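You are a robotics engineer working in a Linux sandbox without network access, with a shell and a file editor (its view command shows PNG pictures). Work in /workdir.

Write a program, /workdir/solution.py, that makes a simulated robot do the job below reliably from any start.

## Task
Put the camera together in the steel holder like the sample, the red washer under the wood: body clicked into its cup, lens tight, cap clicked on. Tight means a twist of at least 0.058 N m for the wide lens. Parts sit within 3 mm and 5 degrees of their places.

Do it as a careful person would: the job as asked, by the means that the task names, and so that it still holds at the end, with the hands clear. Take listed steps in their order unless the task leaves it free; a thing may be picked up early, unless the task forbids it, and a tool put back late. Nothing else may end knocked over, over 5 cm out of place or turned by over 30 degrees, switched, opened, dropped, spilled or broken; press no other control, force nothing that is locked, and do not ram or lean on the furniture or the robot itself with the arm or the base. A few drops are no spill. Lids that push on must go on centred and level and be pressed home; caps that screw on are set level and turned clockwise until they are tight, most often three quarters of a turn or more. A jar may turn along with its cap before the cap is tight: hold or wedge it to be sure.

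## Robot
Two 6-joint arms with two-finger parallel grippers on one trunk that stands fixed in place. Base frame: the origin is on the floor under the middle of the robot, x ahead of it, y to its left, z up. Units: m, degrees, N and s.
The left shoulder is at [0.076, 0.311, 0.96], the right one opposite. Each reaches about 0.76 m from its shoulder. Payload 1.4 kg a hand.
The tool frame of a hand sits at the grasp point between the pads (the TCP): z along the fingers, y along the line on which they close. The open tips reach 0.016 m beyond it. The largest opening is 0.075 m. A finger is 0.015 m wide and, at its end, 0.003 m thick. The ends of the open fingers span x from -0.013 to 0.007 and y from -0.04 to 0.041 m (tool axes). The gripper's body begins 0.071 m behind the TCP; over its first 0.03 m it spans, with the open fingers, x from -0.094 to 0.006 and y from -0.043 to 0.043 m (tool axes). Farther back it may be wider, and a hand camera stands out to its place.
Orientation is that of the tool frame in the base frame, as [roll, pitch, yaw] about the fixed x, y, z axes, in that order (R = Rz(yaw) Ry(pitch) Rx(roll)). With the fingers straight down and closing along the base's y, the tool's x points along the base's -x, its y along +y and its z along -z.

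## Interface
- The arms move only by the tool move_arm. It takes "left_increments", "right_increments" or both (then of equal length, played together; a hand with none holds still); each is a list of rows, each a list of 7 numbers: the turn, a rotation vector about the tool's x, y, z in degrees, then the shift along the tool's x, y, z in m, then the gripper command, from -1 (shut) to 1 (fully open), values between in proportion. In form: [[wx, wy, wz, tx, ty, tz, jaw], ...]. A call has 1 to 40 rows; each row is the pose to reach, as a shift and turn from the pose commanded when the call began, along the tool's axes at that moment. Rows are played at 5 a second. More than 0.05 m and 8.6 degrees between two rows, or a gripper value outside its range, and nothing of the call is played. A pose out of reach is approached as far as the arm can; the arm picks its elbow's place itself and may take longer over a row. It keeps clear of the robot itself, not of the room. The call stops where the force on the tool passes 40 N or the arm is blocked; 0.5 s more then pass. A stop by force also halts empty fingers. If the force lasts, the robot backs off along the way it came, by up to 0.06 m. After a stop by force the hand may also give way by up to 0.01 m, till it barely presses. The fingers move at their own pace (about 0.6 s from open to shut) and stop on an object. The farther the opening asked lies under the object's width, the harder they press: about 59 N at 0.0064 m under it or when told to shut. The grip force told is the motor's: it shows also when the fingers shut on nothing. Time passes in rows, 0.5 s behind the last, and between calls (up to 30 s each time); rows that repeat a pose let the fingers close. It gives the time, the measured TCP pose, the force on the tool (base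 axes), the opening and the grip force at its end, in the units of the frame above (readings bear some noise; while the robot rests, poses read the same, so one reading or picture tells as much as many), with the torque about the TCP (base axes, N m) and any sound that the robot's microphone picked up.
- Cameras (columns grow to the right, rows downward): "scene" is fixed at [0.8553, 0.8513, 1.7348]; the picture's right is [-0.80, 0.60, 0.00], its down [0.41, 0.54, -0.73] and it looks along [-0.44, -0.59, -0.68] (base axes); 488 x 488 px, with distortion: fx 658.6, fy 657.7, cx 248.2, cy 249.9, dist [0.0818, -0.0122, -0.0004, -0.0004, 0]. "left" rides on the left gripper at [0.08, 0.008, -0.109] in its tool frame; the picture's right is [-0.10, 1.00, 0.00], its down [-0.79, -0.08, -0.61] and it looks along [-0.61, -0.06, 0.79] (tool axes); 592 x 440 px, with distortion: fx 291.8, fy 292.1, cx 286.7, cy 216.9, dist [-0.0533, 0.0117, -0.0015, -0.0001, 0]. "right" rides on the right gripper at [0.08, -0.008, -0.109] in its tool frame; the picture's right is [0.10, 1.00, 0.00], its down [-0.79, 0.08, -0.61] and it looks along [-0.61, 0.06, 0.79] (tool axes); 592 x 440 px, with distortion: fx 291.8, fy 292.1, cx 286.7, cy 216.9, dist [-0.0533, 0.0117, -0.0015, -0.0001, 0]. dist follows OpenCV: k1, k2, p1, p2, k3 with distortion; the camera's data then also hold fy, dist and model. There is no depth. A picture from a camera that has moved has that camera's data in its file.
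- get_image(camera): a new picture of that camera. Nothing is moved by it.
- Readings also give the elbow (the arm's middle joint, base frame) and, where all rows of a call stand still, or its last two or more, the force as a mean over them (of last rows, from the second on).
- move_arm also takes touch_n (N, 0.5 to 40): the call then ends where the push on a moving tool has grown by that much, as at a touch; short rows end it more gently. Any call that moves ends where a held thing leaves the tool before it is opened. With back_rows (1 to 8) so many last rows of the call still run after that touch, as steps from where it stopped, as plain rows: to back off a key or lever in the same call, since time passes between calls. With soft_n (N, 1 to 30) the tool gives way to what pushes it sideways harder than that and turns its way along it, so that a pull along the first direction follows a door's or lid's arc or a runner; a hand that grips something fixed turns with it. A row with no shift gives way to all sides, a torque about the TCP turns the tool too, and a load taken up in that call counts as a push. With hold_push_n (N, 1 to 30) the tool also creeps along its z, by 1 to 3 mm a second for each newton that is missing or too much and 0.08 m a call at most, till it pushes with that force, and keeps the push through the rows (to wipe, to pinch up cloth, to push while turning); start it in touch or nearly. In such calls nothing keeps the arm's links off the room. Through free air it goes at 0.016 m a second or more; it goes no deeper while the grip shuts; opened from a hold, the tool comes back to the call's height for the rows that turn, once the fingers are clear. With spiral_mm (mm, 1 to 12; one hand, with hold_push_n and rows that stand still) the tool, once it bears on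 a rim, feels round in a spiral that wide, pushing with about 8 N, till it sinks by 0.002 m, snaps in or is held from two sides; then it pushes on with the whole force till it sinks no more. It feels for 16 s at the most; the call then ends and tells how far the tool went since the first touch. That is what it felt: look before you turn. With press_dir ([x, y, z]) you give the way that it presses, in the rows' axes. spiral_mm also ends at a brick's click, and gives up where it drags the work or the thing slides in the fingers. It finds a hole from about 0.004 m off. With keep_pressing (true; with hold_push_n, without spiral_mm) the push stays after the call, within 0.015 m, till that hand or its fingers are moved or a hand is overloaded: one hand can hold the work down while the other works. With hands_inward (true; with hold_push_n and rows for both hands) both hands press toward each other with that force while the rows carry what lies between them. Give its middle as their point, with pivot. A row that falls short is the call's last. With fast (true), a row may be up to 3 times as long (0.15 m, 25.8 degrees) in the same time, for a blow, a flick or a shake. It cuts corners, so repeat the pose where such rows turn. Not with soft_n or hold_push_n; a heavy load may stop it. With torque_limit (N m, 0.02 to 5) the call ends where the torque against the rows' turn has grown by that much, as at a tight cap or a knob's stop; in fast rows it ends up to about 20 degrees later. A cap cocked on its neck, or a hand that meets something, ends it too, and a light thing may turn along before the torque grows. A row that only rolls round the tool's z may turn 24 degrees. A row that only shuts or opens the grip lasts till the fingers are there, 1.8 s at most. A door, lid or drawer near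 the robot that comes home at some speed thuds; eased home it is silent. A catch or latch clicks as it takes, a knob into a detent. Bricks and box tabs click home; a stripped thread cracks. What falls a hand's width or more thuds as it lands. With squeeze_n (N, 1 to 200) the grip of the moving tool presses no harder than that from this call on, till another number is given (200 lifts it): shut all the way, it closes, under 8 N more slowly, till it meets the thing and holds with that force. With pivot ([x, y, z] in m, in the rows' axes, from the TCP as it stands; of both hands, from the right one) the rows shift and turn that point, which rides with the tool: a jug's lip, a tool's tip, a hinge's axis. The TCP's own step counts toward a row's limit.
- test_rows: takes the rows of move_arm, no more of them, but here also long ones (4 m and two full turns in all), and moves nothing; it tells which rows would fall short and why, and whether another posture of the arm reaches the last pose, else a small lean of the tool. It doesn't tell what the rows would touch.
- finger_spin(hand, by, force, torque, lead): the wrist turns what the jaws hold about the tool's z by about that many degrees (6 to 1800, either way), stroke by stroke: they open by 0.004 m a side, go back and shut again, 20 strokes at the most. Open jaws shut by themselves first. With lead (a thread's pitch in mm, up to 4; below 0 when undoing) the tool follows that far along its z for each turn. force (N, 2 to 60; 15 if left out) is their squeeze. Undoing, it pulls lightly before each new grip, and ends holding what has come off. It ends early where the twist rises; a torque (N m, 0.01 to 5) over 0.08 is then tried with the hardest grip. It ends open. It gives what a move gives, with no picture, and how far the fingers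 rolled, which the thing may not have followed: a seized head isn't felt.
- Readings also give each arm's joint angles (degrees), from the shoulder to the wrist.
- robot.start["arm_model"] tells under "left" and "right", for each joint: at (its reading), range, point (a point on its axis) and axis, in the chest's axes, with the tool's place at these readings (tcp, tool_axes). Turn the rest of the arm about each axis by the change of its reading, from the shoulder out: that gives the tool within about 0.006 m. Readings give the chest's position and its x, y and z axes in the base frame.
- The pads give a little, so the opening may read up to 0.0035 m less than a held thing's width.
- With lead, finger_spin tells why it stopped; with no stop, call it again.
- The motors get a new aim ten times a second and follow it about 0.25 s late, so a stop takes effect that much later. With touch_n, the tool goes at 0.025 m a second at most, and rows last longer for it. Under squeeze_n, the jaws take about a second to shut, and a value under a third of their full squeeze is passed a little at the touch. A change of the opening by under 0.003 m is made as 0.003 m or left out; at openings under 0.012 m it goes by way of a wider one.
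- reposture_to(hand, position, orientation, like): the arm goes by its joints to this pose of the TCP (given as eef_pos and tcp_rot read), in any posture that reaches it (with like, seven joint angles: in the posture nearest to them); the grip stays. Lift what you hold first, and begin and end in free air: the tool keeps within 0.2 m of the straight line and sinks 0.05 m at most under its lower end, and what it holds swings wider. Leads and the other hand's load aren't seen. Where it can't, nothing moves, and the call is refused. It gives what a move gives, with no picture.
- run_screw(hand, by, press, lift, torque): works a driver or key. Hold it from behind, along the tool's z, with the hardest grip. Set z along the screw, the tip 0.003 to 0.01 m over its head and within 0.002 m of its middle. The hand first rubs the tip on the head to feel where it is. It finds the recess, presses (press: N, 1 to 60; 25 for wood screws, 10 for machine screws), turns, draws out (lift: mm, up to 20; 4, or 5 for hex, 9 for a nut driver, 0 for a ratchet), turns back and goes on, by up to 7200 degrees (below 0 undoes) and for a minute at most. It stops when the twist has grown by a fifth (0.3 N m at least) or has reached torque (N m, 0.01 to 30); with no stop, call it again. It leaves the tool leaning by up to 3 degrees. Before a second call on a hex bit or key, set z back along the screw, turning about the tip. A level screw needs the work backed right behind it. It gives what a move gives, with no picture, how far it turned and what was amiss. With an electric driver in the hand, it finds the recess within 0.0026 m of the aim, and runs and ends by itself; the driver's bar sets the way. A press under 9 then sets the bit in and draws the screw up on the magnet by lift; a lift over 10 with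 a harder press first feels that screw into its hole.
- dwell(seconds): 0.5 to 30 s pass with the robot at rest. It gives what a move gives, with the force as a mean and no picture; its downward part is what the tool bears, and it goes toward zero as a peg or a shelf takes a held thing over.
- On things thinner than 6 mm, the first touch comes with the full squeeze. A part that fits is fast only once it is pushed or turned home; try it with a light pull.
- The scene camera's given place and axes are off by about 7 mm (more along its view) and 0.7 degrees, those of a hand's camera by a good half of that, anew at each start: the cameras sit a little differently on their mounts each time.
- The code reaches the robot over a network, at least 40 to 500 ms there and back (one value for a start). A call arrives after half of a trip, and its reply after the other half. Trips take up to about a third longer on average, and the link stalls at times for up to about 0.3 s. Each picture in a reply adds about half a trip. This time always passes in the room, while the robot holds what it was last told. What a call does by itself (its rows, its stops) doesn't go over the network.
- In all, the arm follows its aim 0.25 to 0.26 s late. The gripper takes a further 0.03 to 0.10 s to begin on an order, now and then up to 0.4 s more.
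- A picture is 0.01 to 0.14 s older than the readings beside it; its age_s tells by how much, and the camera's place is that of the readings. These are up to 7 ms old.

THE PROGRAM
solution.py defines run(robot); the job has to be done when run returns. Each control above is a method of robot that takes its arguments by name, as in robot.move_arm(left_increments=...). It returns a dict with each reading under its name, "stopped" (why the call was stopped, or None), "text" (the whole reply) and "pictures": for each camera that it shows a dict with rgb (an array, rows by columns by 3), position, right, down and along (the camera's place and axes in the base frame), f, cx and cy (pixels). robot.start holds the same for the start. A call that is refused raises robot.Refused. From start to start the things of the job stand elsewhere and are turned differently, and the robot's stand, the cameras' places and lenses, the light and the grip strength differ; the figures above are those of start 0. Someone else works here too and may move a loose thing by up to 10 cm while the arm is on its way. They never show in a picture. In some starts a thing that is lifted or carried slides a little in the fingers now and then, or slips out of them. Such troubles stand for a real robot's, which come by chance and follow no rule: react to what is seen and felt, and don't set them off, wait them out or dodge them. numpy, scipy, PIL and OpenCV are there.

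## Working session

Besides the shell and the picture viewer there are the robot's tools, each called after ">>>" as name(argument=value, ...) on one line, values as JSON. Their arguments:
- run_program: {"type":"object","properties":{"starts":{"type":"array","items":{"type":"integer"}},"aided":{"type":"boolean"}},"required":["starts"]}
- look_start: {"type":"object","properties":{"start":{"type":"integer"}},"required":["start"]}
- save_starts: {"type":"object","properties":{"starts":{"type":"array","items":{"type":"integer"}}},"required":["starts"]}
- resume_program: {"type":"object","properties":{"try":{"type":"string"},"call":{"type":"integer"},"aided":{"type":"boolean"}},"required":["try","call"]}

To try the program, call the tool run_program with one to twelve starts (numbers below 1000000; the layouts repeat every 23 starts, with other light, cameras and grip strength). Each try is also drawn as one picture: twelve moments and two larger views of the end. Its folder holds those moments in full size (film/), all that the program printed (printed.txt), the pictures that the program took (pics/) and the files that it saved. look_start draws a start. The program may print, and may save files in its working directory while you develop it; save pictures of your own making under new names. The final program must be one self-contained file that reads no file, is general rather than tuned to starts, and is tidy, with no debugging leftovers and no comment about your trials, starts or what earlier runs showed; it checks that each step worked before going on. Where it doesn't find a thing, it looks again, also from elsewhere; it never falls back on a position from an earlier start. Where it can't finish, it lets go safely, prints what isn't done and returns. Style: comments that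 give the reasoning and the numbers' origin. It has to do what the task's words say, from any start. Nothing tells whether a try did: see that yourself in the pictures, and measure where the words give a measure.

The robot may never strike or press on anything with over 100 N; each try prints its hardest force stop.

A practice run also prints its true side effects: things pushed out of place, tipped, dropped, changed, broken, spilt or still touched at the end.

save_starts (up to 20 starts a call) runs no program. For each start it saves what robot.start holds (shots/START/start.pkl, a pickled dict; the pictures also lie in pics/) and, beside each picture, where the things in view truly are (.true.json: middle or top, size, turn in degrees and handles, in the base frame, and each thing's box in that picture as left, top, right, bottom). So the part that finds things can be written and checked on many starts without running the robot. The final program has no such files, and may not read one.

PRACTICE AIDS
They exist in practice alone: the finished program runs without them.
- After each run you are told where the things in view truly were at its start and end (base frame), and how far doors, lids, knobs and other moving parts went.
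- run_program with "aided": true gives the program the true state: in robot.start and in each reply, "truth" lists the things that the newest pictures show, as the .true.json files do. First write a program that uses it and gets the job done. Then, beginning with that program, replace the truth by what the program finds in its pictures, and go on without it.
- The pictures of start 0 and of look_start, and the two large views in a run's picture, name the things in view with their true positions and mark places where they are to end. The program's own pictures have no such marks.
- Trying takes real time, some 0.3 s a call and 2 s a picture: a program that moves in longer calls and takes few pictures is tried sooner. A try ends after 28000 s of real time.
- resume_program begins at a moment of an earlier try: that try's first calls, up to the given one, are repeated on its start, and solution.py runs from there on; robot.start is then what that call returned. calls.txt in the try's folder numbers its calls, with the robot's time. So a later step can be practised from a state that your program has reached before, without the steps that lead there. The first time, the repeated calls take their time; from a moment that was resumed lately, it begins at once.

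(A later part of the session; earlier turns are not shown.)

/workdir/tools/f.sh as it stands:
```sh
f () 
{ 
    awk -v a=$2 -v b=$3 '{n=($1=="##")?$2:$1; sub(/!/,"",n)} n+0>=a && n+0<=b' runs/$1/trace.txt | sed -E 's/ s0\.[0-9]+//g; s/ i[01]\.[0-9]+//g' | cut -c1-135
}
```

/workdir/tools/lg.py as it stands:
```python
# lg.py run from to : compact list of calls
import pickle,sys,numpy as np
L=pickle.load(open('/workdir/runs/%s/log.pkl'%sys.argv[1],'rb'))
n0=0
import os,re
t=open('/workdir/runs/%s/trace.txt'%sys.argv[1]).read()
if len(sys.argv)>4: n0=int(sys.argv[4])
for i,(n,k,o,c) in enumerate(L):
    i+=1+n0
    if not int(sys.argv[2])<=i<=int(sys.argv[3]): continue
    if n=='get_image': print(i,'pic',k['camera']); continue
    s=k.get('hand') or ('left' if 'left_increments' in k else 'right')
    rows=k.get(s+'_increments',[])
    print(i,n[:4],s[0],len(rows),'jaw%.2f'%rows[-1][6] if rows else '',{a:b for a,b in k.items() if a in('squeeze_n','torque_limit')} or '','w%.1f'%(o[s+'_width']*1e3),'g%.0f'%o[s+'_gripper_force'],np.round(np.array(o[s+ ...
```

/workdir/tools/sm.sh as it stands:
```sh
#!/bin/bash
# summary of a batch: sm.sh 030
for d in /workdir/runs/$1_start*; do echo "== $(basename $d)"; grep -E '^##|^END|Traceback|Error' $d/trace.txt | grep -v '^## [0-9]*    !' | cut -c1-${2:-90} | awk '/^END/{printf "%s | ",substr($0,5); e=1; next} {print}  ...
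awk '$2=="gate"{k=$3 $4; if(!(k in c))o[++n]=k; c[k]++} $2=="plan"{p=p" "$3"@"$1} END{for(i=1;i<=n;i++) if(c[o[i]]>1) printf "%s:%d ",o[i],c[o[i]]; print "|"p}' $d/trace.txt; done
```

>>> run_program(starts=[117,118,123,126,127,128,129,130,132,135,137,119], aided=true)

```text
start 117: the program ran to its end; ended at 1215 s after 436 calls; force stops 0; side effects: none; picture: runs/041_start117/film.png
truly, at the start (base frame, m): grooved cup middle [0.379, 0.032, 0.776], turned -14.0 degrees; red washer middle [0.44, 0.215, 0.767], turned -90.0 degrees; door piece middle [0.425, -0.093, 0.775], turned -80.0 degrees; brass plate middle [0.535, 0.22, 0.767], turned -90.0 degrees; camera body middle [0.436, 0.042, 0.772], turned 48.0 degrees; wide lens middle [0.557, 0.286, 0.766], turned 173.0 degrees; lens cap middle [0.451, 0.161, 0.764], turned -2.0 degrees; white kit board middle [0.495, 0.01, 0.766], turned -90.0 degrees; camera holder middle [0.555, 0.01, 0.795], turned -90.0 degrees; camera sample middle [0.543, -0.18, 0.788], turned -90.0 degrees; left mouse button middle [0.637, 0.419, 0.763], turned to -0.0 degrees (shut 0.0, open 2.0); computer mouse middle [0.662, 0.4, 0.762], turned 120.0 degrees; right mouse button middle [0.657, 0.432, 0.763], turned to -0.0 degrees (shut 0.0, open 2.0)
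truly, at the end (base frame, m): grooved cup middle [0.555, 0.009, 0.788], turned -44.0 degrees; door piece middle [0.554, 0.009, 0.833], turned -91.0 degrees; brass plate middle [0.555, 0.009, 0.852], turned -71.0 degrees; wide lens middle [0.555, 0.009, 0.862], turned 123.0 degrees; lens cap middle [0.555, 0.009, 0.868], turned 12.0 degrees; camera sample middle [0.543, -0.18, 0.788], turned -90.0 degrees
truly, parts that move: left mouse button turns from 0 (shut) to 2 (open) degrees: -0 at the start, -0 to -0 on the way, -0 at the end; right mouse button turns from 0 (shut) to 2 (open) degrees: -0 at the start, -0 to -0 on the way, -0 at the end; camera antenna turns from 0 (shut) to 90 (open) degrees: 1.3 at the start, 1.3 to 1.3 on the way, 1.3 at the end; left arrow key slides from 0 (shut) to 2 (open) mm: -0 at the start, -0 to -0 on the way, -0 at the end; right control key slides from 0 (shut) to 2 (open) mm: -0 at the start, -0 to -0 on the way, -0 at the end; scroll wheel turns from 0 (shut) to 360 (open) degrees: -0 at the start, -0 to -0 on the way, -0 at the end; focus ring turns from 0 (shut) to 120 (open) degrees: 60 at the start, 60 to 60 on the way, 60 at the end; power bank button slides from 0 (shut) to 2 (open) mm: -0 at the start, -0 to -0 on the way, -0 at the end
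done 7 calls 436 lost 0

start 118: the program ran to its end; ended at 1387 s after 440 calls; force stops 0; side effects: none; picture: runs/041_start118/film.png
truly, at the start (base frame, m): grooved cup middle [0.383, -0.033, 0.776], turned 8.0 degrees; red washer middle [0.44, 0.215, 0.767], turned -90.0 degrees; door piece middle [0.433, -0.14, 0.775], turned -90.0 degrees; brass plate middle [0.535, 0.22, 0.767], turned -90.0 degrees; camera body middle [0.526, 0.296, 0.772], turned -119.0 degrees; wide lens middle [0.379, 0.154, 0.766], turned 98.0 degrees; lens cap middle [0.466, 0.03, 0.764], turned -160.0 degrees; camera sample middle [0.543, -0.18, 0.788], turned -90.0 degrees; white kit board middle [0.495, 0.01, 0.766], turned -90.0 degrees; camera holder middle [0.555, 0.01, 0.795], turned -90.0 degrees; left mouse button middle [0.637, 0.419, 0.763], turned to -0.0 degrees (shut 0.0, open 2.0)
truly, at the end (base frame, m): grooved cup middle [0.555, 0.009, 0.788], turned 107.0 degrees; door piece middle [0.555, 0.009, 0.833], turned -91.0 degrees; brass plate middle [0.556, 0.009, 0.852], turned -74.0 degrees; wide lens middle [0.555, 0.009, 0.862], turned -34.0 degrees; lens cap middle [0.555, 0.009, 0.87], turned -78.0 degrees; left mouse button middle [0.637, 0.419, 0.763], turned to -0.0 degrees (shut 0.0, open 2.0); camera sample middle [0.543, -0.18, 0.788], turned -90.0 degrees
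truly, parts that move: left mouse button turns from 0 (shut) to 2 (open) degrees: -0 at the start, -0 to -0 on the way, -0 at the end; right mouse button turns from 0 (shut) to 2 (open) degrees: -0 at the start, -0 to -0 on the way, -0 at the end; left arrow key slides from 0 (shut) to 2 (open) mm: -0 at the start, -0 to -0 on the way, -0 at the end; right control key slides from 0 (shut) to 2 (open) mm: -0 at the start, -0 to -0 on the way, -0 at the end; right arrow key slides from 0 (shut) to 2 (open) mm: -0 at the start, -0 to -0 on the way, -0 at the end; scroll wheel turns from 0 (shut) to 360 (open) degrees: -0 at the start, -0 to -0 on the way, -0 at the end; camera antenna turns from 0 (shut) to 90 (open) degrees: 1.3 at the start, 1.3 to 1.3 on the way, 1.3 at the end; focus ring turns from 0 (shut) to 120 (open) degrees: 60 at the start, 60 to 60 on the way, 60 at the end
done 7 calls 440 lost 0

start 123: the program ran to its end; ended at 1360 s after 427 calls; force stops 0; side effects: none; picture: runs/041_start123/film.png
truly, at the start (base frame, m): grooved cup middle [0.455, 0.204, 0.776], turned 47.0 degrees; red washer middle [0.39, 0.115, 0.767], turned -90.0 degrees; door piece middle [0.383, -0.24, 0.775], turned -90.0 degrees; brass plate middle [0.485, 0.12, 0.767], turned -90.0 degrees; camera body middle [0.387, 0.179, 0.772], turned -160.0 degrees; wide lens middle [0.322, -0.141, 0.766], turned 43.0 degrees; lens cap middle [0.322, -0.314, 0.764], turned -165.0 degrees; white kit board middle [0.445, -0.09, 0.766], turned -90.0 degrees; camera sample middle [0.493, -0.28, 0.788], turned -90.0 degrees; camera holder middle [0.505, -0.09, 0.795], turned -90.0 degrees; left mouse button middle [0.587, 0.319, 0.763], turned to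 -0.0 degrees (shut 0.0, open 2.0); left control key middle [0.604, 0.508, 0.759], slid to -0.0 (shut 0.0, open 0.002); function key middle [0.612, 0.491, 0.759], slid to -0.0 (shut 0.0, open 0.002); right mouse button middle [0.607, 0.332, 0.763], turned to -0.0 degrees (shut 0.0, open 2.0); menu key middle [0.62, 0.474, 0.759], slid to -0.0 (shut 0.0, open 0.002); left alt key middle [0.629, 0.454, 0.759], slid to -0.0 (shut 0.0, open 0.002)
truly, at the end (base frame, m): grooved cup middle [0.505, -0.09, 0.788], turned -7.0 degrees; door piece middle [0.504, -0.091, 0.833], turned -92.0 degrees; brass plate middle [0.505, -0.09, 0.852], turned -152.0 degrees; wide lens middle [0.505, -0.09, 0.862], turned -98.0 degrees; lens cap middle [0.505, -0.091, 0.87], turned -7.0 degrees; camera sample middle [0.493, -0.28, 0.788], turned -90.0 degrees; left mouse button middle [0.587, 0.319, 0.763], turned to -0.0 degrees (shut 0.0, open 2.0); computer mouse middle [0.612, 0.3, 0.762], turned 120.0 degrees
truly, parts that move: left mouse button turns from 0 (shut) to 2 (open) degrees: -0 at the start, -0 to -0 on the way, -0 at the end; left control key slides from 0 (shut) to 2 (open) mm: -0 at the start, -0 to -0 on the way, -0 at the end; function key slides from 0 (shut) to 2 (open) mm: -0 at the start, -0 to -0 on the way, -0 at the end; right mouse button turns from 0 (shut) to 2 (open) degrees: -0 at the start, -0 to -0 on the way, -0 at the end; menu key slides from 0 (shut) to 2 (open) mm: -0 at the start, -0 to -0 on the way, -0 at the end; left alt key slides from 0 (shut) to 2 (open) mm: -0 at the start, -0 to -0 on the way, -0 at the end; left shift key slides from 0 (shut) to 2 (open) mm: -0 at the start, -0 to -0 on the way, -0 at the end; letter z key slides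 from 0 (shut) to 2 (open) mm: -0 at the start, -0 to -0 on the way, -0 at the end
done 7 calls 427 lost 0

start 126: the program ran to its end; ended at 1277 s after 472 calls; force stops 0; side effects: none; picture: runs/041_start126/film.png
truly, at the start (base frame, m): grooved cup middle [0.464, 0.348, 0.776], turned 12.0 degrees; red washer middle [0.39, 0.265, 0.767], turned -90.0 degrees; door piece middle [0.372, -0.15, 0.775], turned -104.0 degrees; brass plate middle [0.485, 0.27, 0.767], turned -90.0 degrees; camera body middle [0.532, 0.188, 0.772], turned 25.0 degrees; wide lens middle [0.387, -0.019, 0.766], turned -105.0 degrees; lens cap middle [0.331, 0.115, 0.764], turned -151.0 degrees; white kit board middle [0.445, 0.06, 0.766], turned -90.0 degrees; camera sample middle [0.493, -0.13, 0.788], turned -90.0 degrees; camera holder middle [0.505, 0.06, 0.795], turned -90.0 degrees; left mouse button middle [0.587, 0.469, 0.763], turned to -0.0 degrees (shut 0.0, open 2.0)
truly, at the end (base frame, m): grooved cup middle [0.505, 0.06, 0.788], turned -69.0 degrees; door piece middle [0.505, 0.061, 0.833], turned -91.0 degrees; brass plate middle [0.505, 0.061, 0.852], turned -80.0 degrees; wide lens middle [0.505, 0.06, 0.862], turned -177.0 degrees; lens cap middle [0.506, 0.06, 0.87], turned 45.0 degrees; memory card middle [0.614, -0.511, 0.752], turned -75.0 degrees; parts tray middle [0.615, -0.51, 0.755], turned -90.0 degrees; camera sample middle [0.493, -0.13, 0.788], turned -90.0 degrees
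truly, parts that move: left mouse button turns from 0 (shut) to 2 (open) degrees: -0 at the start, -0 to -0 on the way, -0 at the end; right mouse button turns from 0 (shut) to 2 (open) degrees: -0 at the start, -0 to -0 on the way, -0 at the end; camera antenna turns from 0 (shut) to 90 (open) degrees: 1.3 at the start, 1.3 to 1.3 on the way, 1.3 at the end; down arrow key slides from 0 (shut) to 2 (open) mm: -0 at the start, -0 to -0 on the way, -0 at the end; scroll wheel turns from 0 (shut) to 360 (open) degrees: -0 at the start, -0 to -0 on the way, -0 at the end; focus ring turns from 0 (shut) to 120 (open) degrees: 60 at the start, 60 to 60 on the way, 60 at the end; power bank button slides from 0 (shut) to 2 (open) mm: -0 at the start, -0 to -0 on the way, -0 at the end; space key slides from 0 (shut) to 2 (open) mm: -0 at the start, -0 to -0 on the way, -0 at the end
done 7 calls 472 lost 1

start 127: the program ran to its end; ended at 1243 s after 438 calls; force stops 0; side effects: none; picture: runs/041_start127/film.png
truly, at the start (base frame, m): grooved cup middle [0.517, -0.003, 0.776], turned -31.0 degrees; red washer middle [0.49, 0.165, 0.767], turned -90.0 degrees; door piece middle [0.454, -0.219, 0.775], turned 77.0 degrees; brass plate middle [0.585, 0.17, 0.767], turned -90.0 degrees; camera body middle [0.431, -0.048, 0.772], turned 146.0 degrees; wide lens middle [0.422, 0.144, 0.766], turned -111.0 degrees; lens cap middle [0.415, 0.064, 0.762], turned 177.0 degrees; white kit board middle [0.545, -0.04, 0.766], turned -90.0 degrees; camera sample middle [0.593, -0.23, 0.788], turned -90.0 degrees; camera holder middle [0.605, -0.04, 0.795], turned -90.0 degrees
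truly, at the end (base frame, m): grooved cup middle [0.605, -0.04, 0.788], turned -24.0 degrees; door piece middle [0.604, -0.04, 0.833], turned -92.0 degrees; brass plate middle [0.605, -0.04, 0.852], turned -136.0 degrees; wide lens middle [0.605, -0.04, 0.862], turned 154.0 degrees; lens cap middle [0.605, -0.041, 0.87], turned 82.0 degrees; camera sample middle [0.593, -0.23, 0.788], turned -90.0 degrees
truly, parts that move: left mouse button turns from 0 (shut) to 2 (open) degrees: -0 at the start, -0 to -0 on the way, -0 at the end; right mouse button turns from 0 (shut) to 2 (open) degrees: -0 at the start, -0 to -0 on the way, -0 at the end; right control key slides from 0 (shut) to 2 (open) mm: -0 at the start, -0 to -0 on the way, -0 at the end; right alt key slides from 0 (shut) to 2 (open) mm: -0 at the start, -0 to -0 on the way, -0 at the end; left arrow key slides from 0 (shut) to 2 (open) mm: -0 at the start, -0 to -0 on the way, -0 at the end; right arrow key slides from 0 (shut) to 2 (open) mm: -0 at the start, -0 to -0 on the way, -0 at the end; scroll wheel turns from 0 (shut) to 360 (open) degrees: -0 at the start, -0 to -0 on the way, -0 at the end; camera antenna turns from 0 (shut) to 90 (open) degrees: 1.3 at the start, 1.3 to 1.3 on the way, 1.3 at the end
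done 7 calls 438 lost 2

start 128: the program ran to its end; ended at 1223 s after 418 calls; force stops 0; side effects: none; picture: runs/041_start128/film.png
truly, at the start (base frame, m): grooved cup middle [0.437, -0.079, 0.776], turned 178.0 degrees; red washer middle [0.39, 0.215, 0.767], turned -90.0 degrees; door piece middle [0.347, -0.164, 0.775], turned 74.0 degrees; brass plate middle [0.485, 0.22, 0.767], turned -90.0 degrees; camera body middle [0.351, 0.031, 0.772], turned 97.0 degrees; wide lens middle [0.485, 0.302, 0.766], turned 81.0 degrees; lens cap middle [0.431, -0.017, 0.764], turned -95.0 degrees; camera sample middle [0.493, -0.18, 0.788], turned -90.0 degrees; white kit board middle [0.445, 0.01, 0.766], turned -90.0 degrees; camera holder middle [0.505, 0.01, 0.795], turned -90.0 degrees; power bank middle [0.671, -0.356, 0.761], turned -20.0 degrees
truly, at the end (base frame, m): door piece middle [0.505, 0.01, 0.833], turned 89.0 degrees; brass plate middle [0.506, 0.01, 0.852], turned -2.0 degrees; wide lens middle [0.505, 0.01, 0.862], turned -21.0 degrees; lens cap middle [0.506, 0.01, 0.87], turned -137.0 degrees; camera sample middle [0.493, -0.18, 0.788], turned -90.0 degrees; memory card middle [0.614, -0.561, 0.752], turned -75.0 degrees; parts tray middle [0.615, -0.56, 0.755], turned -90.0 degrees
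truly, parts that move: left mouse button turns from 0 (shut) to 2 (open) degrees: -0 at the start, -0 to -0 on the way, -0 at the end; right mouse button turns from 0 (shut) to 2 (open) degrees: -0 at the start, -0 to -0 on the way, -0 at the end; function key slides from 0 (shut) to 2 (open) mm: -0 at the start, -0 to -0 on the way, -0 at the end; menu key slides from 0 (shut) to 2 (open) mm: -0 at the start, -0 to -0 on the way, -0 at the end; left alt key slides from 0 (shut) to 2 (open) mm: -0 at the start, -0 to -0 on the way, -0 at the end; camera antenna turns from 0 (shut) to 90 (open) degrees: 1.3 at the start, 1.3 to 1.3 on the way, 1.3 at the end; scroll wheel turns from 0 (shut) to 360 (open) degrees: -0 at the start, -0 to -0 on the way, -0 at the end; focus ring turns from 0 (shut) to 120 (open) degrees: 60 at the start, 60 to 60 on the way, 60 at the end
done 7 calls 418 lost 0

start 129: the program ran to its end; ended at 617 s after 285 calls; force stops 0; side effects: none; picture: runs/041_start129/film.png
truly, at the start (base frame, m): grooved cup middle [0.421, 0.101, 0.776], turned 9.0 degrees; red washer middle [0.49, 0.265, 0.767], turned -90.0 degrees; door piece middle [0.447, -0.165, 0.775], turned -138.0 degrees; brass plate middle [0.585, 0.27, 0.767], turned -90.0 degrees; camera body middle [0.589, 0.348, 0.772], turned 155.0 degrees; wide lens middle [0.527, 0.179, 0.766], turned 150.0 degrees; lens cap middle [0.412, 0.199, 0.761], turned -69.0 degrees; white kit board middle [0.545, 0.06, 0.766], turned -90.0 degrees; camera sample middle [0.593, -0.13, 0.788], turned -90.0 degrees; camera holder middle [0.605, 0.06, 0.795], turned -90.0 degrees
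truly, at the end (base frame, m): grooved cup middle [0.605, 0.06, 0.788], turned -26.0 degrees; red washer middle [0.605, 0.06, 0.813], turned -163.0 degrees; door piece middle [0.454, -0.198, 0.813], turned -9.0 degrees; brass plate middle [0.585, 0.27, 0.767], turned -90.0 degrees; camera body middle [0.605, 0.06, 0.823], turned 90.0 degrees; wide lens middle [0.527, 0.179, 0.766], turned 150.0 degrees; lens cap middle [0.411, 0.199, 0.761], turned -70.0 degrees
truly, parts that move: left mouse button turns from 0 (shut) to 2 (open) degrees: -0 at the start, -0 to -0 on the way, -0 at the end; right mouse button turns from 0 (shut) to 2 (open) degrees: -0 at the start, -0 to -0 on the way, -0 at the end; camera antenna turns from 0 (shut) to 90 (open) degrees: 1.3 at the start, 1.3 to 1.3 on the way, 1.3 at the end; left arrow key slides from 0 (shut) to 2 (open) mm: -0 at the start, -0 to -0 on the way, -0 at the end; right control key slides from 0 (shut) to 2 (open) mm: -0 at the start, -0 to -0 on the way, -0 at the end; focus ring turns from 0 (shut) to 120 (open) degrees: 60 at the start, 60 to 60 on the way, 60 at the end; power bank button slides from 0 (shut) to 2 (open) mm: -0 at the start, -0 to -0 on the way, -0 at the end; space key slides from 0 (shut) to 2 (open) mm: -0 at the start, -0 to -0 on the way, -0 at the end
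done 3 calls 285 lost 25

start 130: the program ran to its end; ended at 1144 s after 406 calls; force stops 0; side effects: none; picture: runs/041_start130/film.png
truly, at the start (base frame, m): grooved cup middle [0.516, 0.183, 0.776], turned 155.0 degrees; red washer middle [0.39, 0.265, 0.767], turned -90.0 degrees; door piece middle [0.338, -0.16, 0.775], turned -133.0 degrees; brass plate middle [0.485, 0.27, 0.767], turned -90.0 degrees; camera body middle [0.444, 0.19, 0.772], turned 178.0 degrees; wide lens middle [0.342, 0.169, 0.766], turned -4.0 degrees; lens cap middle [0.346, 0.016, 0.764], turned -164.0 degrees; white kit board middle [0.445, 0.06, 0.766], turned -90.0 degrees; camera sample middle [0.493, -0.13, 0.788], turned -90.0 degrees; camera holder middle [0.505, 0.06, 0.795], turned -90.0 degrees
truly, at the end (base frame, m): door piece middle [0.505, 0.059, 0.833], turned -92.0 degrees; brass plate middle [0.505, 0.059, 0.852], turned 163.0 degrees; wide lens middle [0.505, 0.059, 0.862], turned -143.0 degrees; lens cap middle [0.505, 0.059, 0.868], turned -91.0 degrees; parts tray middle [0.615, -0.51, 0.755], turned -90.0 degrees; camera sample middle [0.493, -0.13, 0.788], turned -90.0 degrees
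truly, parts that move: left mouse button turns from 0 (shut) to 2 (open) degrees: -0 at the start, -0 to -0 on the way, -0 at the end; right mouse button turns from 0 (shut) to 2 (open) degrees: -0 at the start, -0 to -0 on the way, -0 at the end; left arrow key slides from 0 (shut) to 2 (open) mm: -0 at the start, -0 to -0 on the way, -0 at the end; right control key slides from 0 (shut) to 2 (open) mm: -0 at the start, -0 to -0 on the way, -0 at the end; camera antenna turns from 0 (shut) to 90 (open) degrees: 1.3 at the start, 1.3 to 1.3 on the way, 1.3 at the end; focus ring turns from 0 (shut) to 120 (open) degrees: 60 at the start, 60 to 60 on the way, 60 at the end; power bank button slides from 0 (shut) to 2 (open) mm: -0 at the start, -0 to -0 on the way, -0 at the end; down arrow key slides from 0 (shut) to 2 (open) mm: -0 at the start, -0 to -0 on the way, -0 at the end
done 7 calls 406 lost 0

start 132: the program ran to its end; ended at 1310 s after 484 calls; force stops 0; side effects: none; picture: runs/041_start132/film.png
truly, at the start (base frame, m): grooved cup middle [0.324, 0.025, 0.776], turned -19.0 degrees; red washer middle [0.39, 0.265, 0.767], turned -90.0 degrees; door piece middle [0.383, -0.09, 0.775], turned -90.0 degrees; brass plate middle [0.485, 0.27, 0.767], turned -90.0 degrees; camera body middle [0.397, 0.368, 0.769], turned -136.0 degrees; wide lens middle [0.414, 0.133, 0.766], turned -80.0 degrees; lens cap middle [0.433, 0.19, 0.764], turned 84.0 degrees; white kit board middle [0.445, 0.06, 0.766], turned -90.0 degrees; camera sample middle [0.493, -0.13, 0.788], turned -90.0 degrees; camera holder middle [0.505, 0.06, 0.795], turned -90.0 degrees; left mouse button middle [0.587, 0.469, 0.763], turned to -0.0 degrees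 (shut 0.0, open 2.0); computer mouse middle [0.612, 0.45, 0.762], turned 120.0 degrees; scroll wheel middle [0.594, 0.481, 0.764], turned to -0.0 degrees (shut 0.0, open 360.0); right mouse button middle [0.607, 0.482, 0.763], turned to -0.0 degrees (shut 0.0, open 2.0); camera antenna middle [0.738, 0.2, 0.817], turned to 1.3 degrees (shut 0.0, open 90.0); fisheye lens middle [0.751, 0.208, 0.835], turned -90.0 degrees
truly, at the end (base frame, m): door piece middle [0.505, 0.06, 0.833], turned -91.0 degrees; brass plate middle [0.505, 0.06, 0.852], turned -53.0 degrees; wide lens middle [0.505, 0.06, 0.862], turned -55.0 degrees; lens cap middle [0.505, 0.06, 0.868], turned 116.0 degrees; memory card middle [0.614, -0.511, 0.752], turned -75.0 degrees; parts tray middle [0.615, -0.51, 0.755], turned -90.0 degrees; camera sample middle [0.493, -0.13, 0.788], turned -90.0 degrees
truly, parts that move: left mouse button turns from 0 (shut) to 2 (open) degrees: -0 at the start, -0 to -0 on the way, -0 at the end; scroll wheel turns from 0 (shut) to 360 (open) degrees: -0 at the start, -0 to -0 on the way, -0 at the end; right mouse button turns from 0 (shut) to 2 (open) degrees: -0 at the start, -0 to -0 on the way, -0 at the end; camera antenna turns from 0 (shut) to 90 (open) degrees: 1.3 at the start, 1.3 to 1.3 on the way, 1.3 at the end; left arrow key slides from 0 (shut) to 2 (open) mm: -0 at the start, -0 to -0 on the way, -0 at the end; focus ring turns from 0 (shut) to 120 (open) degrees: 60 at the start, 60 to 60 on the way, 60 at the end; power bank button slides from 0 (shut) to 2 (open) mm: -0 at the start, -0 to -0 on the way, -0 at the end; right alt key slides from 0 (shut) to 2 (open) mm: -0 at the start, -0 to -0 on the way, -0 at the end
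done 7 calls 484 lost 1

start 135: the program ran to its end; ended at 1208 s after 457 calls; force stops 0; side effects: none; picture: runs/041_start135/film.png
truly, at the start (base frame, m): grooved cup middle [0.563, 0.332, 0.776], turned -100.0 degrees; red washer middle [0.49, 0.265, 0.767], turned -90.0 degrees; door piece middle [0.437, -0.068, 0.775], turned -135.0 degrees; brass plate middle [0.585, 0.27, 0.767], turned -90.0 degrees; camera body middle [0.434, 0.236, 0.772], turned 38.0 degrees; wide lens middle [0.62, 0.353, 0.766], turned 26.0 degrees; lens cap middle [0.437, 0.152, 0.764], turned -113.0 degrees; white kit board middle [0.545, 0.06, 0.766], turned -90.0 degrees; camera sample middle [0.593, -0.13, 0.788], turned -90.0 degrees; camera holder middle [0.605, 0.06, 0.795], turned -90.0 degrees
truly, at the end (base frame, m): grooved cup middle [0.605, 0.059, 0.788], turned -158.0 degrees; door piece middle [0.604, 0.06, 0.833], turned 88.0 degrees; brass plate middle [0.605, 0.06, 0.852], turned -63.0 degrees; wide lens middle [0.605, 0.059, 0.862], turned -24.0 degrees; lens cap middle [0.605, 0.059, 0.868], turned -143.0 degrees
truly, parts that move: left mouse button turns from 0 (shut) to 2 (open) degrees: -0 at the start, -0 to -0 on the way, -0 at the end; scroll wheel turns from 0 (shut) to 360 (open) degrees: -0 at the start, -0 to -0 on the way, -0 at the end; right mouse button turns from 0 (shut) to 2 (open) degrees: -0 at the start, -0 to -0 on the way, -0 at the end; left arrow key slides from 0 (shut) to 2 (open) mm: -0 at the start, -0 to -0 on the way, -0 at the end; right control key slides from 0 (shut) to 2 (open) mm: -0 at the start, -0 to -0 on the way, -0 at the end; right arrow key slides from 0 (shut) to 2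 (open) mm: -0 at the start, -0 to -0 on the way, -0 at the end; camera antenna turns from 0 (shut) to 90 (open) degrees: 1.3 at the start, 1.3 to 1.3 on the way, 1.3 at the end; focus ring turns from 0 (shut) to 120 (open) degrees: 60 at the start, 60 to 60 on the way, 60 at the end
done 7 calls 457 lost 0

start 137: the program ran to its end; ended at 1366 s after 476 calls; force stops 0; side effects: none; picture: runs/041_start137/film.png
truly, at the start (base frame, m): grooved cup middle [0.491, 0.387, 0.765], turned -174.0 degrees; red washer middle [0.49, 0.265, 0.767], turned -90.0 degrees; door piece middle [0.436, -0.163, 0.775], turned 112.0 degrees; brass plate middle [0.585, 0.27, 0.767], turned -90.0 degrees; camera body middle [0.63, 0.183, 0.772], turned 152.0 degrees; wide lens middle [0.446, 0.148, 0.766], turned -140.0 degrees; lens cap middle [0.444, -0.018, 0.764], turned 123.0 degrees
truly, at the end (base frame, m): door piece middle [0.605, 0.06, 0.833], turned -91.0 degrees; brass plate middle [0.605, 0.06, 0.852], turned -75.0 degrees; wide lens middle [0.605, 0.06, 0.862], turned 88.0 degrees; lens cap middle [0.605, 0.059, 0.87], turned 108.0 degrees
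truly, parts that move: left mouse button turns from 0 (shut) to 2 (open) degrees: -0 at the start, -0 to -0 on the way, -0 at the end; right mouse button turns from 0 (shut) to 2 (open) degrees: -0 at the start, -0 to -0 on the way, -0 at the end; camera antenna turns from 0 (shut) to 90 (open) degrees: 1.3 at the start, 1.3 to 1.3 on the way, 1.3 at the end; right arrow key slides from 0 (shut) to 2 (open) mm: -0 at the start, -0 to -0 on the way, -0 at the end; scroll wheel turns from 0 (shut) to 360 (open) degrees: -0 at the start, -0 to -0 on the way, -0 at the end; focus ring turns from 0 (shut) to 120 (open) degrees: 60 at the start, 60 to 60 on the way, 60 at the end; power bank button slides from 0 (shut) to 2 (open) mm: -0 at the start, -0 to -0 on the way, -0 at the end; space key slides from 0 (shut) to 2 (open) mm: -0 at the start, -0 to -0 on the way, -0 at the end
done 7 calls 476 lost 0

start 119: the program ran to its end; ended at 1468 s after 515 calls; force stops 0; side effects: none; picture: runs/041_start119/film.png
truly, at the start (base frame, m): grooved cup middle [0.546, 0.191, 0.776], turned 11.0 degrees; red washer middle [0.54, 0.115, 0.767], turned -90.0 degrees; door piece middle [0.498, -0.329, 0.775], turned -133.0 degrees; brass plate middle [0.635, 0.12, 0.767], turned -90.0 degrees; camera body middle [0.594, 0.191, 0.772], turned -49.0 degrees; wide lens middle [0.482, -0.026, 0.766], turned -16.0 degrees; lens cap middle [0.485, 0.04, 0.764], turned 83.0 degrees; white kit board middle [0.595, -0.09, 0.766], turned -90.0 degrees; camera holder middle [0.655, -0.09, 0.795], turned -90.0 degrees; camera sample middle [0.643, -0.28, 0.788], turned -90.0 degrees
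truly, at the end (base frame, m): grooved cup middle [0.655, -0.089, 0.788], turned -20.0 degrees; door piece middle [0.655, -0.089, 0.833], turned 88.0 degrees; brass plate middle [0.655, -0.09, 0.852], turned -107.0 degrees; wide lens middle [0.655, -0.089, 0.862], turned -125.0 degrees; lens cap middle [0.656, -0.089, 0.87], turned 0.0 degrees
truly, parts that move: left mouse button turns from 0 (shut) to 2 (open) degrees: -0 at the start, -0 to -0 on the way, -0 at the end; right mouse button turns from 0 (shut) to 2 (open) degrees: -0 at the start, -0 to -0 on the way, -0 at the end; camera antenna turns from 0 (shut) to 90 (open) degrees: 1.3 at the start, 1.3 to 1.3 on the way, 1.3 at the end; right alt key slides from 0 (shut) to 2 (open) mm: -0 at the start, -0 to -0 on the way, -0 at the end; scroll wheel turns from 0 (shut) to 360 (open) degrees: -0 at the start, -0 to -0 on the way, -0 at the end; down arrow key slides from 0 (shut) to 2 (open) mm: -0 at the start, -0 to -0 on the way, -0 at the end; left arrow key slides from 0 (shut) to 2 (open) mm: -0 at the start, -0 to -0 on the way, -0 at the end; space key slides from 0 (shut) to 2 (open) mm: -0 at the start, -0 to -0 on the way, -0 at the end
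done 7 calls 515 lost 0
```

```bash
cd /workdir; tools/sm.sh 041 | uniq -f2 -c | cut -c5-230; . tools/f.sh; f 041_start129 150 230
```

```text
  1 == 041_start117
  1 cup 0.0 -1.0 12.0 t0 y-44 | body 0.0 -1.0 25.6 t0 y87 | washer 0.0 -1.0 53.0 t0 y-40 | wood -1.0 -1.0 57.5 t0 y-1 | plate 0.0 -1.0 92.0 t0 y-71 | lens 0.0 -1.0 95.7 t0 y123 | cap 0.0 -1.0 104.0 t0 y12 | 
  1 cup53:2 | cup@19 body@98 body@115 washer@157 wood@192 plate@237 lens@261 cap@381
  1 == 041_start118
  1 cup 0.0 -1.0 12.0 t0 y107 | body 0.0 -1.0 25.6 t0 y87 | washer 0.0 -1.0 53.0 t0 y-48 | wood 0.0 -1.0 57.5 t0 y-1 | plate 1.0 -1.0 92.0 t0 y-74 | lens 0.0 -1.0 95.7 t0 y-34 | cap 0.0 -1.0 106.0 t0 y-78 | 
  1 cup53:2 washer87.5:2 wood74:2 | cup@17 body@108 body@125 washer@168 wood@206 plate@249 lens@278 cap@396
  1 == 041_start119
  1 cup 0.0 1.0 12.0 t0 y-20 | body 0.0 1.0 25.6 t0 y86 | washer 0.0 1.0 53.0 t0 y-116 | wood 0.0 1.0 57.5 t0 y178 | plate 0.0 0.0 92.0 t0 y-107 | lens 0.0 1.0 95.7 t0 y-125 | cap 1.0 1.0 106.0 t0 y0 | 
  1 cup24.3:2 body29.7:2 washer87.5:8 | cup@13 body@71 body@90 washer@140 wood@221 wood@241 plate@284 plate@303 lens@340 cap@476
  1 == 041_start123
  1 cup 0.0 0.0 12.0 t0 y-7 | body 0.0 0.0 25.6 t0 y86 | washer 0.0 0.0 53.0 t0 y-116 | wood -1.0 -1.0 57.5 t0 y-2 | plate 0.0 0.0 92.0 t0 y-152 | lens 0.0 0.0 95.7 t0 y-98 | cap 0.0 -1.0 106.0 t0 y-7 | 
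  1 body53:2 washer87.5:2 lens104:2 | cup@13 body@90 washer@152 wood@196 plate@236 lens@262 cap@381
  1 == 041_start126
  1 ## 250 plate: stopped in row 11 (left hand): the held thing left the tool; the commanded p
  1 cup 0.0 0.0 12.0 t0 y-69 | body 0.0 0.0 25.6 t0 y88 | washer 0.0 0.0 53.0 t0 y157 | wood 0.0 1.0 57.5 t0 y-1 | plate 0.0 1.0 92.0 t0 y-80 | lens 0.0 0.0 95.7 t0 y-177 | cap 1.0 0.0 106.0 t0 y45 | 
  1 cup24.3:2 | cup@16 body@90 body@108 washer@152 wood@192 plate@240 plate@256 lens@285 cap@411
  1 == 041_start127
  1 ## 181 wood: the wood has slid in the fingers
  1 ## 405 cap: the cap has slid in the fingers
  1 cup 0.0 0.0 12.0 t0 y-24 | body 0.0 0.0 25.6 t0 y86 | washer 0.0 0.0 53.0 t0 y-92 | wood -1.0 0.0 57.5 t0 y-2 | plate 0.0 0.0 92.0 t0 y-136 | lens 0.0 0.0 95.7 t0 y154 | cap 0.0 -1.0 106.0 t0 y82 | 
  1 cup53:2 body29.7:2 | cup@13 body@80 washer@133 wood@168 wood@183 wood@191 plate@232 lens@271 cap@389 cap@409
  1 == 041_start128
  1 cup 0.0 0.0 12.0 t0 y-129 | body 0.0 0.0 25.6 t0 y86 | washer 0.0 -1.0 53.0 t0 y-137 | wood 0.0 0.0 57.5 t0 y179 | plate 1.0 0.0 92.0 t0 y-2 | lens 0.0 0.0 95.7 t0 y-21 | cap 1.0 0.0 106.0 t0 y-137 | 
  1 washer87.5:2 | cup@15 body@83 washer@131 wood@175 plate@224 lens@250 cap@377
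  1 == 041_start129
 24 ## 212 wood: out of reach
  1 ## 281 STUCK the wood couldn't be fitted
  1 cup 0.0 0.0 12.0 t0 y-26 | body 0.0 0.0 25.6 t0 y90 | washer 0.0 0.0 53.0 t0 y-163 | wood -148.3 -240.7 55.0 t90 y36 | plate -20.0 210.0 7.0 t0 y-90 | lens -78.0 119.0 -0.3 t0 y150 | cap -192.2 139.7 -2.7 t19 y-70 | 
  1 washer104:2 washer87.5:2 | cup@16 body@85 body@104 washer@148 wood@193
  1 == 041_start130
  1 cup 0.0 -1.0 12.0 t0 y135 | body 0.0 -1.0 25.6 t0 y86 | washer 0.0 -1.0 53.0 t0 y163 | wood 0.0 -1.0 57.5 t0 y-2 | plate 0.0 -1.0 92.0 t0 y163 | lens 0.0 -1.0 95.7 t0 y-143 | cap 0.0 -1.0 104.0 t0 y-91 | 
  1 wood87.5:2 | cup@15 body@81 washer@126 wood@159 plate@206 lens@242 cap@358
  1 == 041_start132
  1 ## 139 body: the body lies otherwise than was thought
  1 cup 0.0 0.0 12.0 t0 y97 | body 0.0 0.0 25.6 t0 y87 | washer 0.0 0.0 53.0 t0 y-45 | wood 0.0 0.0 57.5 t0 y-1 | plate 0.0 0.0 92.0 t0 y-53 | lens 0.0 0.0 95.7 t0 y-55 | cap 0.0 0.0 104.0 t0 y116 | 
  1 cup24.3:3 | cup@13 body@136 body@142 body@161 washer@210 wood@245 plate@291 lens@326 cap@444
  1 == 041_start135
  1 cup 0.0 -1.0 12.0 t0 y-158 | body 0.0 -1.0 25.6 t0 y86 | washer -1.0 -1.0 53.0 t0 y-48 | wood -1.0 0.0 57.5 t0 y178 | plate 0.0 0.0 92.0 t0 y-63 | lens 0.0 -1.0 95.7 t0 y-24 | cap 0.0 -1.0 104.0 t0 y-143 | 
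  1 cup24.3:2 wood74:2 | cup@18 body@102 washer@146 wood@182 wood@202 plate@248 lens@283 cap@410
  1 == 041_start137
  1 cup 0.0 0.0 12.0 t0 y99 | body 0.0 0.0 25.6 t0 y87 | washer 0.0 -1.0 53.0 t0 y-47 | wood 0.0 0.0 57.5 t0 y-1 | plate 0.0 0.0 92.0 t0 y-75 | lens 0.0 0.0 95.7 t0 y88 | cap 0.0 -1.0 106.0 t0 y108 | 
  1 cup53:2 | cup@13 cup@35 body@101 body@121 washer@175 wood@209 wood@230 plate@274 lens@302 cap@431
150 take washer 1.59 T: -115.0 205.0 7.0 t0 y-90 E: -114.7 205.1 7.3 t0 y0
152 take washer 1.51 T: -115.0 205.0 7.0 t0 y-90 E: -114.8 205.4 7.2 t0 y0
154 take washer 1.39 T: -115.0 205.0 7.0 t0 y-90 E: -114.9 205.5 7.2 t0 y0
157 held washer [w1.58] [w1.50] T: -114.0 205.0 35.0 t1 y-89 E: -113.0 205.1 35.3 t1 y52
158 watch -25.6 63.6
162 held washer [w2.53] [w2.36] [w2.37] T: -2.0 -1.1 113.0 t2 y-164 E: -1.9 -1.1 112.8 t1 y-22
165 held washer [w2.59] [w2.37] [w2.40] T: 0.0 -0.1 107.0 t2 y-163 E: -0.5 0.2 106.8 t1 y-22
168 held washer [w2.51] [w2.29] [w2.32] T: -1.0 -0.1 103.0 t2 y-163 E: -1.3 0.6 103.2 t2 y-22
168 gate washer 104 103.2 T: -1.0 -0.1 103.0 t2 y-163 E: -1.3 0.6 103.2 t2 y-22
172 held washer [w2.37] [w2.18] [w2.18] T: -1.0 0.9 100.0 t2 y-163 E: -1.1 1.3 100.1 t2 y-22
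172 gate washer 104 100.1 T: -1.0 0.9 100.0 t2 y-163 E: -1.1 1.3 100.1 t2 y-22
177 held washer [w2.49] [w2.29] [w2.28] T: 0.0 0.0 90.0 t0 y-163 E: -0.5 0.6 89.8 t0 y-21
180 held washer [w2.44] [w2.23] [w2.24] T: 1.0 -0.0 91.0 t1 y-163 E: 0.4 0.2 90.7 t0 y-21
183 held washer [w2.36] [w2.17] [w2.20] T: 1.0 0.0 86.0 t0 y-163 E: 0.1 0.6 86.2 t0 y-21
183 gate washer 87.5 86.2 T: 1.0 0.0 86.0 t0 y-163 E: 0.1 0.6 86.2 t0 y-21
187 held washer [w2.38] [w2.18] [w2.24] T: 0.0 -1.0 83.0 t0 y-163 E: -0.2 -0.4 82.9 t0 y-21
187 gate washer 87.5 82.9 T: 0.0 -1.0 83.0 t0 y-163 E: -0.2 -0.4 82.9 t0 y-21
193 inspect washer [w1.53] [ 0.   0.2 -0.9  0.   0.  -0. ] T: 0.0 0.0 53.0 t0 y-163 E: -0.5 0.1 53.1 t0 y0
193 plan wood right relay c13.1 w50 take(h41 l50) put(h-90 l40)
197 take wood 1.56 T: -158.0 -225.0 -0.5 t0 y-48 E: -157.7 -226.1 0.1 t0 y133
199 take wood 1.54 T: -158.0 -225.0 -0.5 t0 y-48 E: -157.1 -225.8 0.2 t0 y132
201 take wood 1.37 T: -158.0 -225.0 -0.5 t0 y-48 E: -157.4 -225.5 0.2 t0 y132
204 held wood [w1.61] [w1.52] T: -159.0 -225.0 24.5 t0 y-48 E: -158.2 -225.2 24.3 t0 y133
207 held wood [w1.64] [w1.55] T: -130.7 -263.5 76.7 t89 y-29 E: -146.2 -273.7 77.1 t90 y179
209 held wood [w1.54] [w1.45] T: -134.9 -255.4 57.7 t89 y12 E: -151.8 -278.3 57.7 t90 y180
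   !212 right hand out of reach, approached as far as the arm can: row 18 (row 18: joint 4 at its end (1 is at the shoulder); short by 
## 212 wood: out of reach
   !215 right hand out of reach, approached as far as the arm can: row 4 (row 4: joint 4 at its end (1 is at the shoulder); short by 0.
## 215 wood: out of reach
   !218 right hand out of reach, approached as far as the arm can: row 4 (row 4: joint 4 at its end (1 is at the shoulder); short by 0.
## 218 wood: out of reach
   !221 right hand out of reach, approached as far as the arm can: row 4 (row 4: joint 4 at its end (1 is at the shoulder); short by 0.
## 221 wood: out of reach
   !224 right hand out of reach, approached as far as the arm can: row 4 (row 4: joint 4 at its end (1 is at the shoulder); short by 0.
## 224 wood: out of reach
   !227 right hand out of reach, approached as far as the arm can: row 4 (row 4: joint 4 at its end (1 is at the shoulder); short by 0.
## 227 wood: out of reach
   !230 right hand out of reach, approached as far as the arm can: row 4 (row 4: joint 4 at its end (1 is at the shoulder); short by 0.
## 230 wood: out of reach
```

```bash
cd /workdir; python3 tools/lg.py 041_start129 200 222; grep -n '!21[0-6]' runs/041_start129/trace.txt | head -30; wc -l src/*.py
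```

```text
200 move r 12 jaw0.71  w64.0 g0 [ 471.8 -136.6  786.3] [16.1, 31.2, 0.0, 130.6, -31.0, 70.7, -17.4] 
201 pic right
202 move r 2 jaw-1.00 {'squeeze_n': 50} w49.5 g50 [ 472.2 -137.5  786.1] [16.1, 31.2, 0.0, 130.6, -31.0, 70.8, -17.3] 
203 move r 14 jaw-1.00  w49.5 g50 [ 471.5 -137.2  811. ] [16.1, 26.2, 0.0, 130.3, -25.8, 70.9, -17.3] 
204 pic right
205 move r 21 jaw-1.00  w49.5 g50 [ 490.6 -153.1  818.6] [25.6, 39.2, 0.0, 91.1, 31.3, 99.9, -35.5] 
206 move r 21 jaw-1.00  w49.5 g50 [ 456.5 -183.3  803.9] [33.0, 65.7, 0.0, 59.8, 76.1, 122.7, -49.4] 
207 pic right
208 move r 12 jaw-1.00  w49.5 g50 [ 450.8 -187.7  784.5] [33.0, 66.4, 0.0, 63.5, 72.2, 122.9, -50.1] 
209 pic right
210 move r 9 jaw-1.00  w49.5 g50 [ 452.1 -187.2  781.8] [33.0, 66.6, 0.0, 63.7, 71.4, 123.1, -50.3] 
211 move r 2 jaw0.53  w57.4 g0 [ 449.4 -188.9  781.2] [33.0, 66.5, 0.0, 64.3, 71.5, 123.1, -50.3] 
212 move r 23 jaw0.53  w57.4 g0 [ 448.8 -171.4  872.8] [34.9, 59.9, 0.0, 55.3, 87.7, 122.5, -48.5] 
213 move r 2 jaw0.53  w57.4 g0 [ 448.8 -171.4  872.7] [34.9, 59.9, 0.0, 55.3, 87.7, 122.5, -48.5] 
214 move r 2 jaw0.72  w64.5 g0 [ 448.7 -171.   872.8] [35.0, 59.9, 0.0, 55.3, 87.7, 122.5, -48.5] 
215 move r 14 jaw0.72  w64.5 g0 [ 448.4 -166.6  883.6] [35.4, 58.1, 0.0, 55.5, 87.7, 122.3, -48.2] 
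216 move r 2 jaw0.72  w64.5 g0 [ 448.4 -166.6  883.6] [35.4, 58.1, 0.0, 55.5, 87.7, 122.3, -48.2] 
217 move r 2 jaw0.91  w71.5 g0 [ 448.4 -166.5  884.8] [35.5, 57.9, 0.0, 55.6, 87.7, 122.3, -48.2] 
218 move r 14 jaw0.91  w71.5 g0 [ 447.8 -162.4  897.5] [36.0, 55.7, 0.0, 56.1, 87.6, 122.2, -48.0] 
219 move r 2 jaw0.91  w71.5 g0 [ 447.7 -162.4  897.5] [36.0, 55.7, 0.0, 56.1, 87.6, 122.2, -48.0] 
220 move r 2 jaw1.00  w75.0 g0 [ 448.  -163.   897.1] [35.9, 55.7, 0.0, 56.1, 87.6, 122.2, -48.0] 
221 move r 14 jaw1.00  w75.0 g0 [ 445.6 -160.2  907. ] [36.3, 54.0, 0.0, 56.5, 87.9, 121.9, -47.8] 
222 move r 2 jaw1.00  w75.0 g0 [ 445.6 -160.1  907. ] [36.3, 54.0, 0.0, 56.5, 87.9, 121.9, -47.8] 
72:   !212 right hand out of reach, approached as far as the arm can: row 18 (row 18: joint 4 at its end (1 is at the shoulder); short by 0.005 m and 0.0 degrees)
74:   !215 right hand out of reach, approached as far as the arm can: row 4 (row 4: joint 4 at its end (1 is at the shoulder); short by 0.006 m and 0.0 degrees)
   399 src/a_geom.py
    73 src/b_kit.py
   224 src/c_arm.py
   233 src/d_world.py
   295 src/e_find.py
   293 src/f_plan.py
   146 src/g_hand.py
   501 src/h_job.py
    11 src/z_main.py
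  2175 total
```

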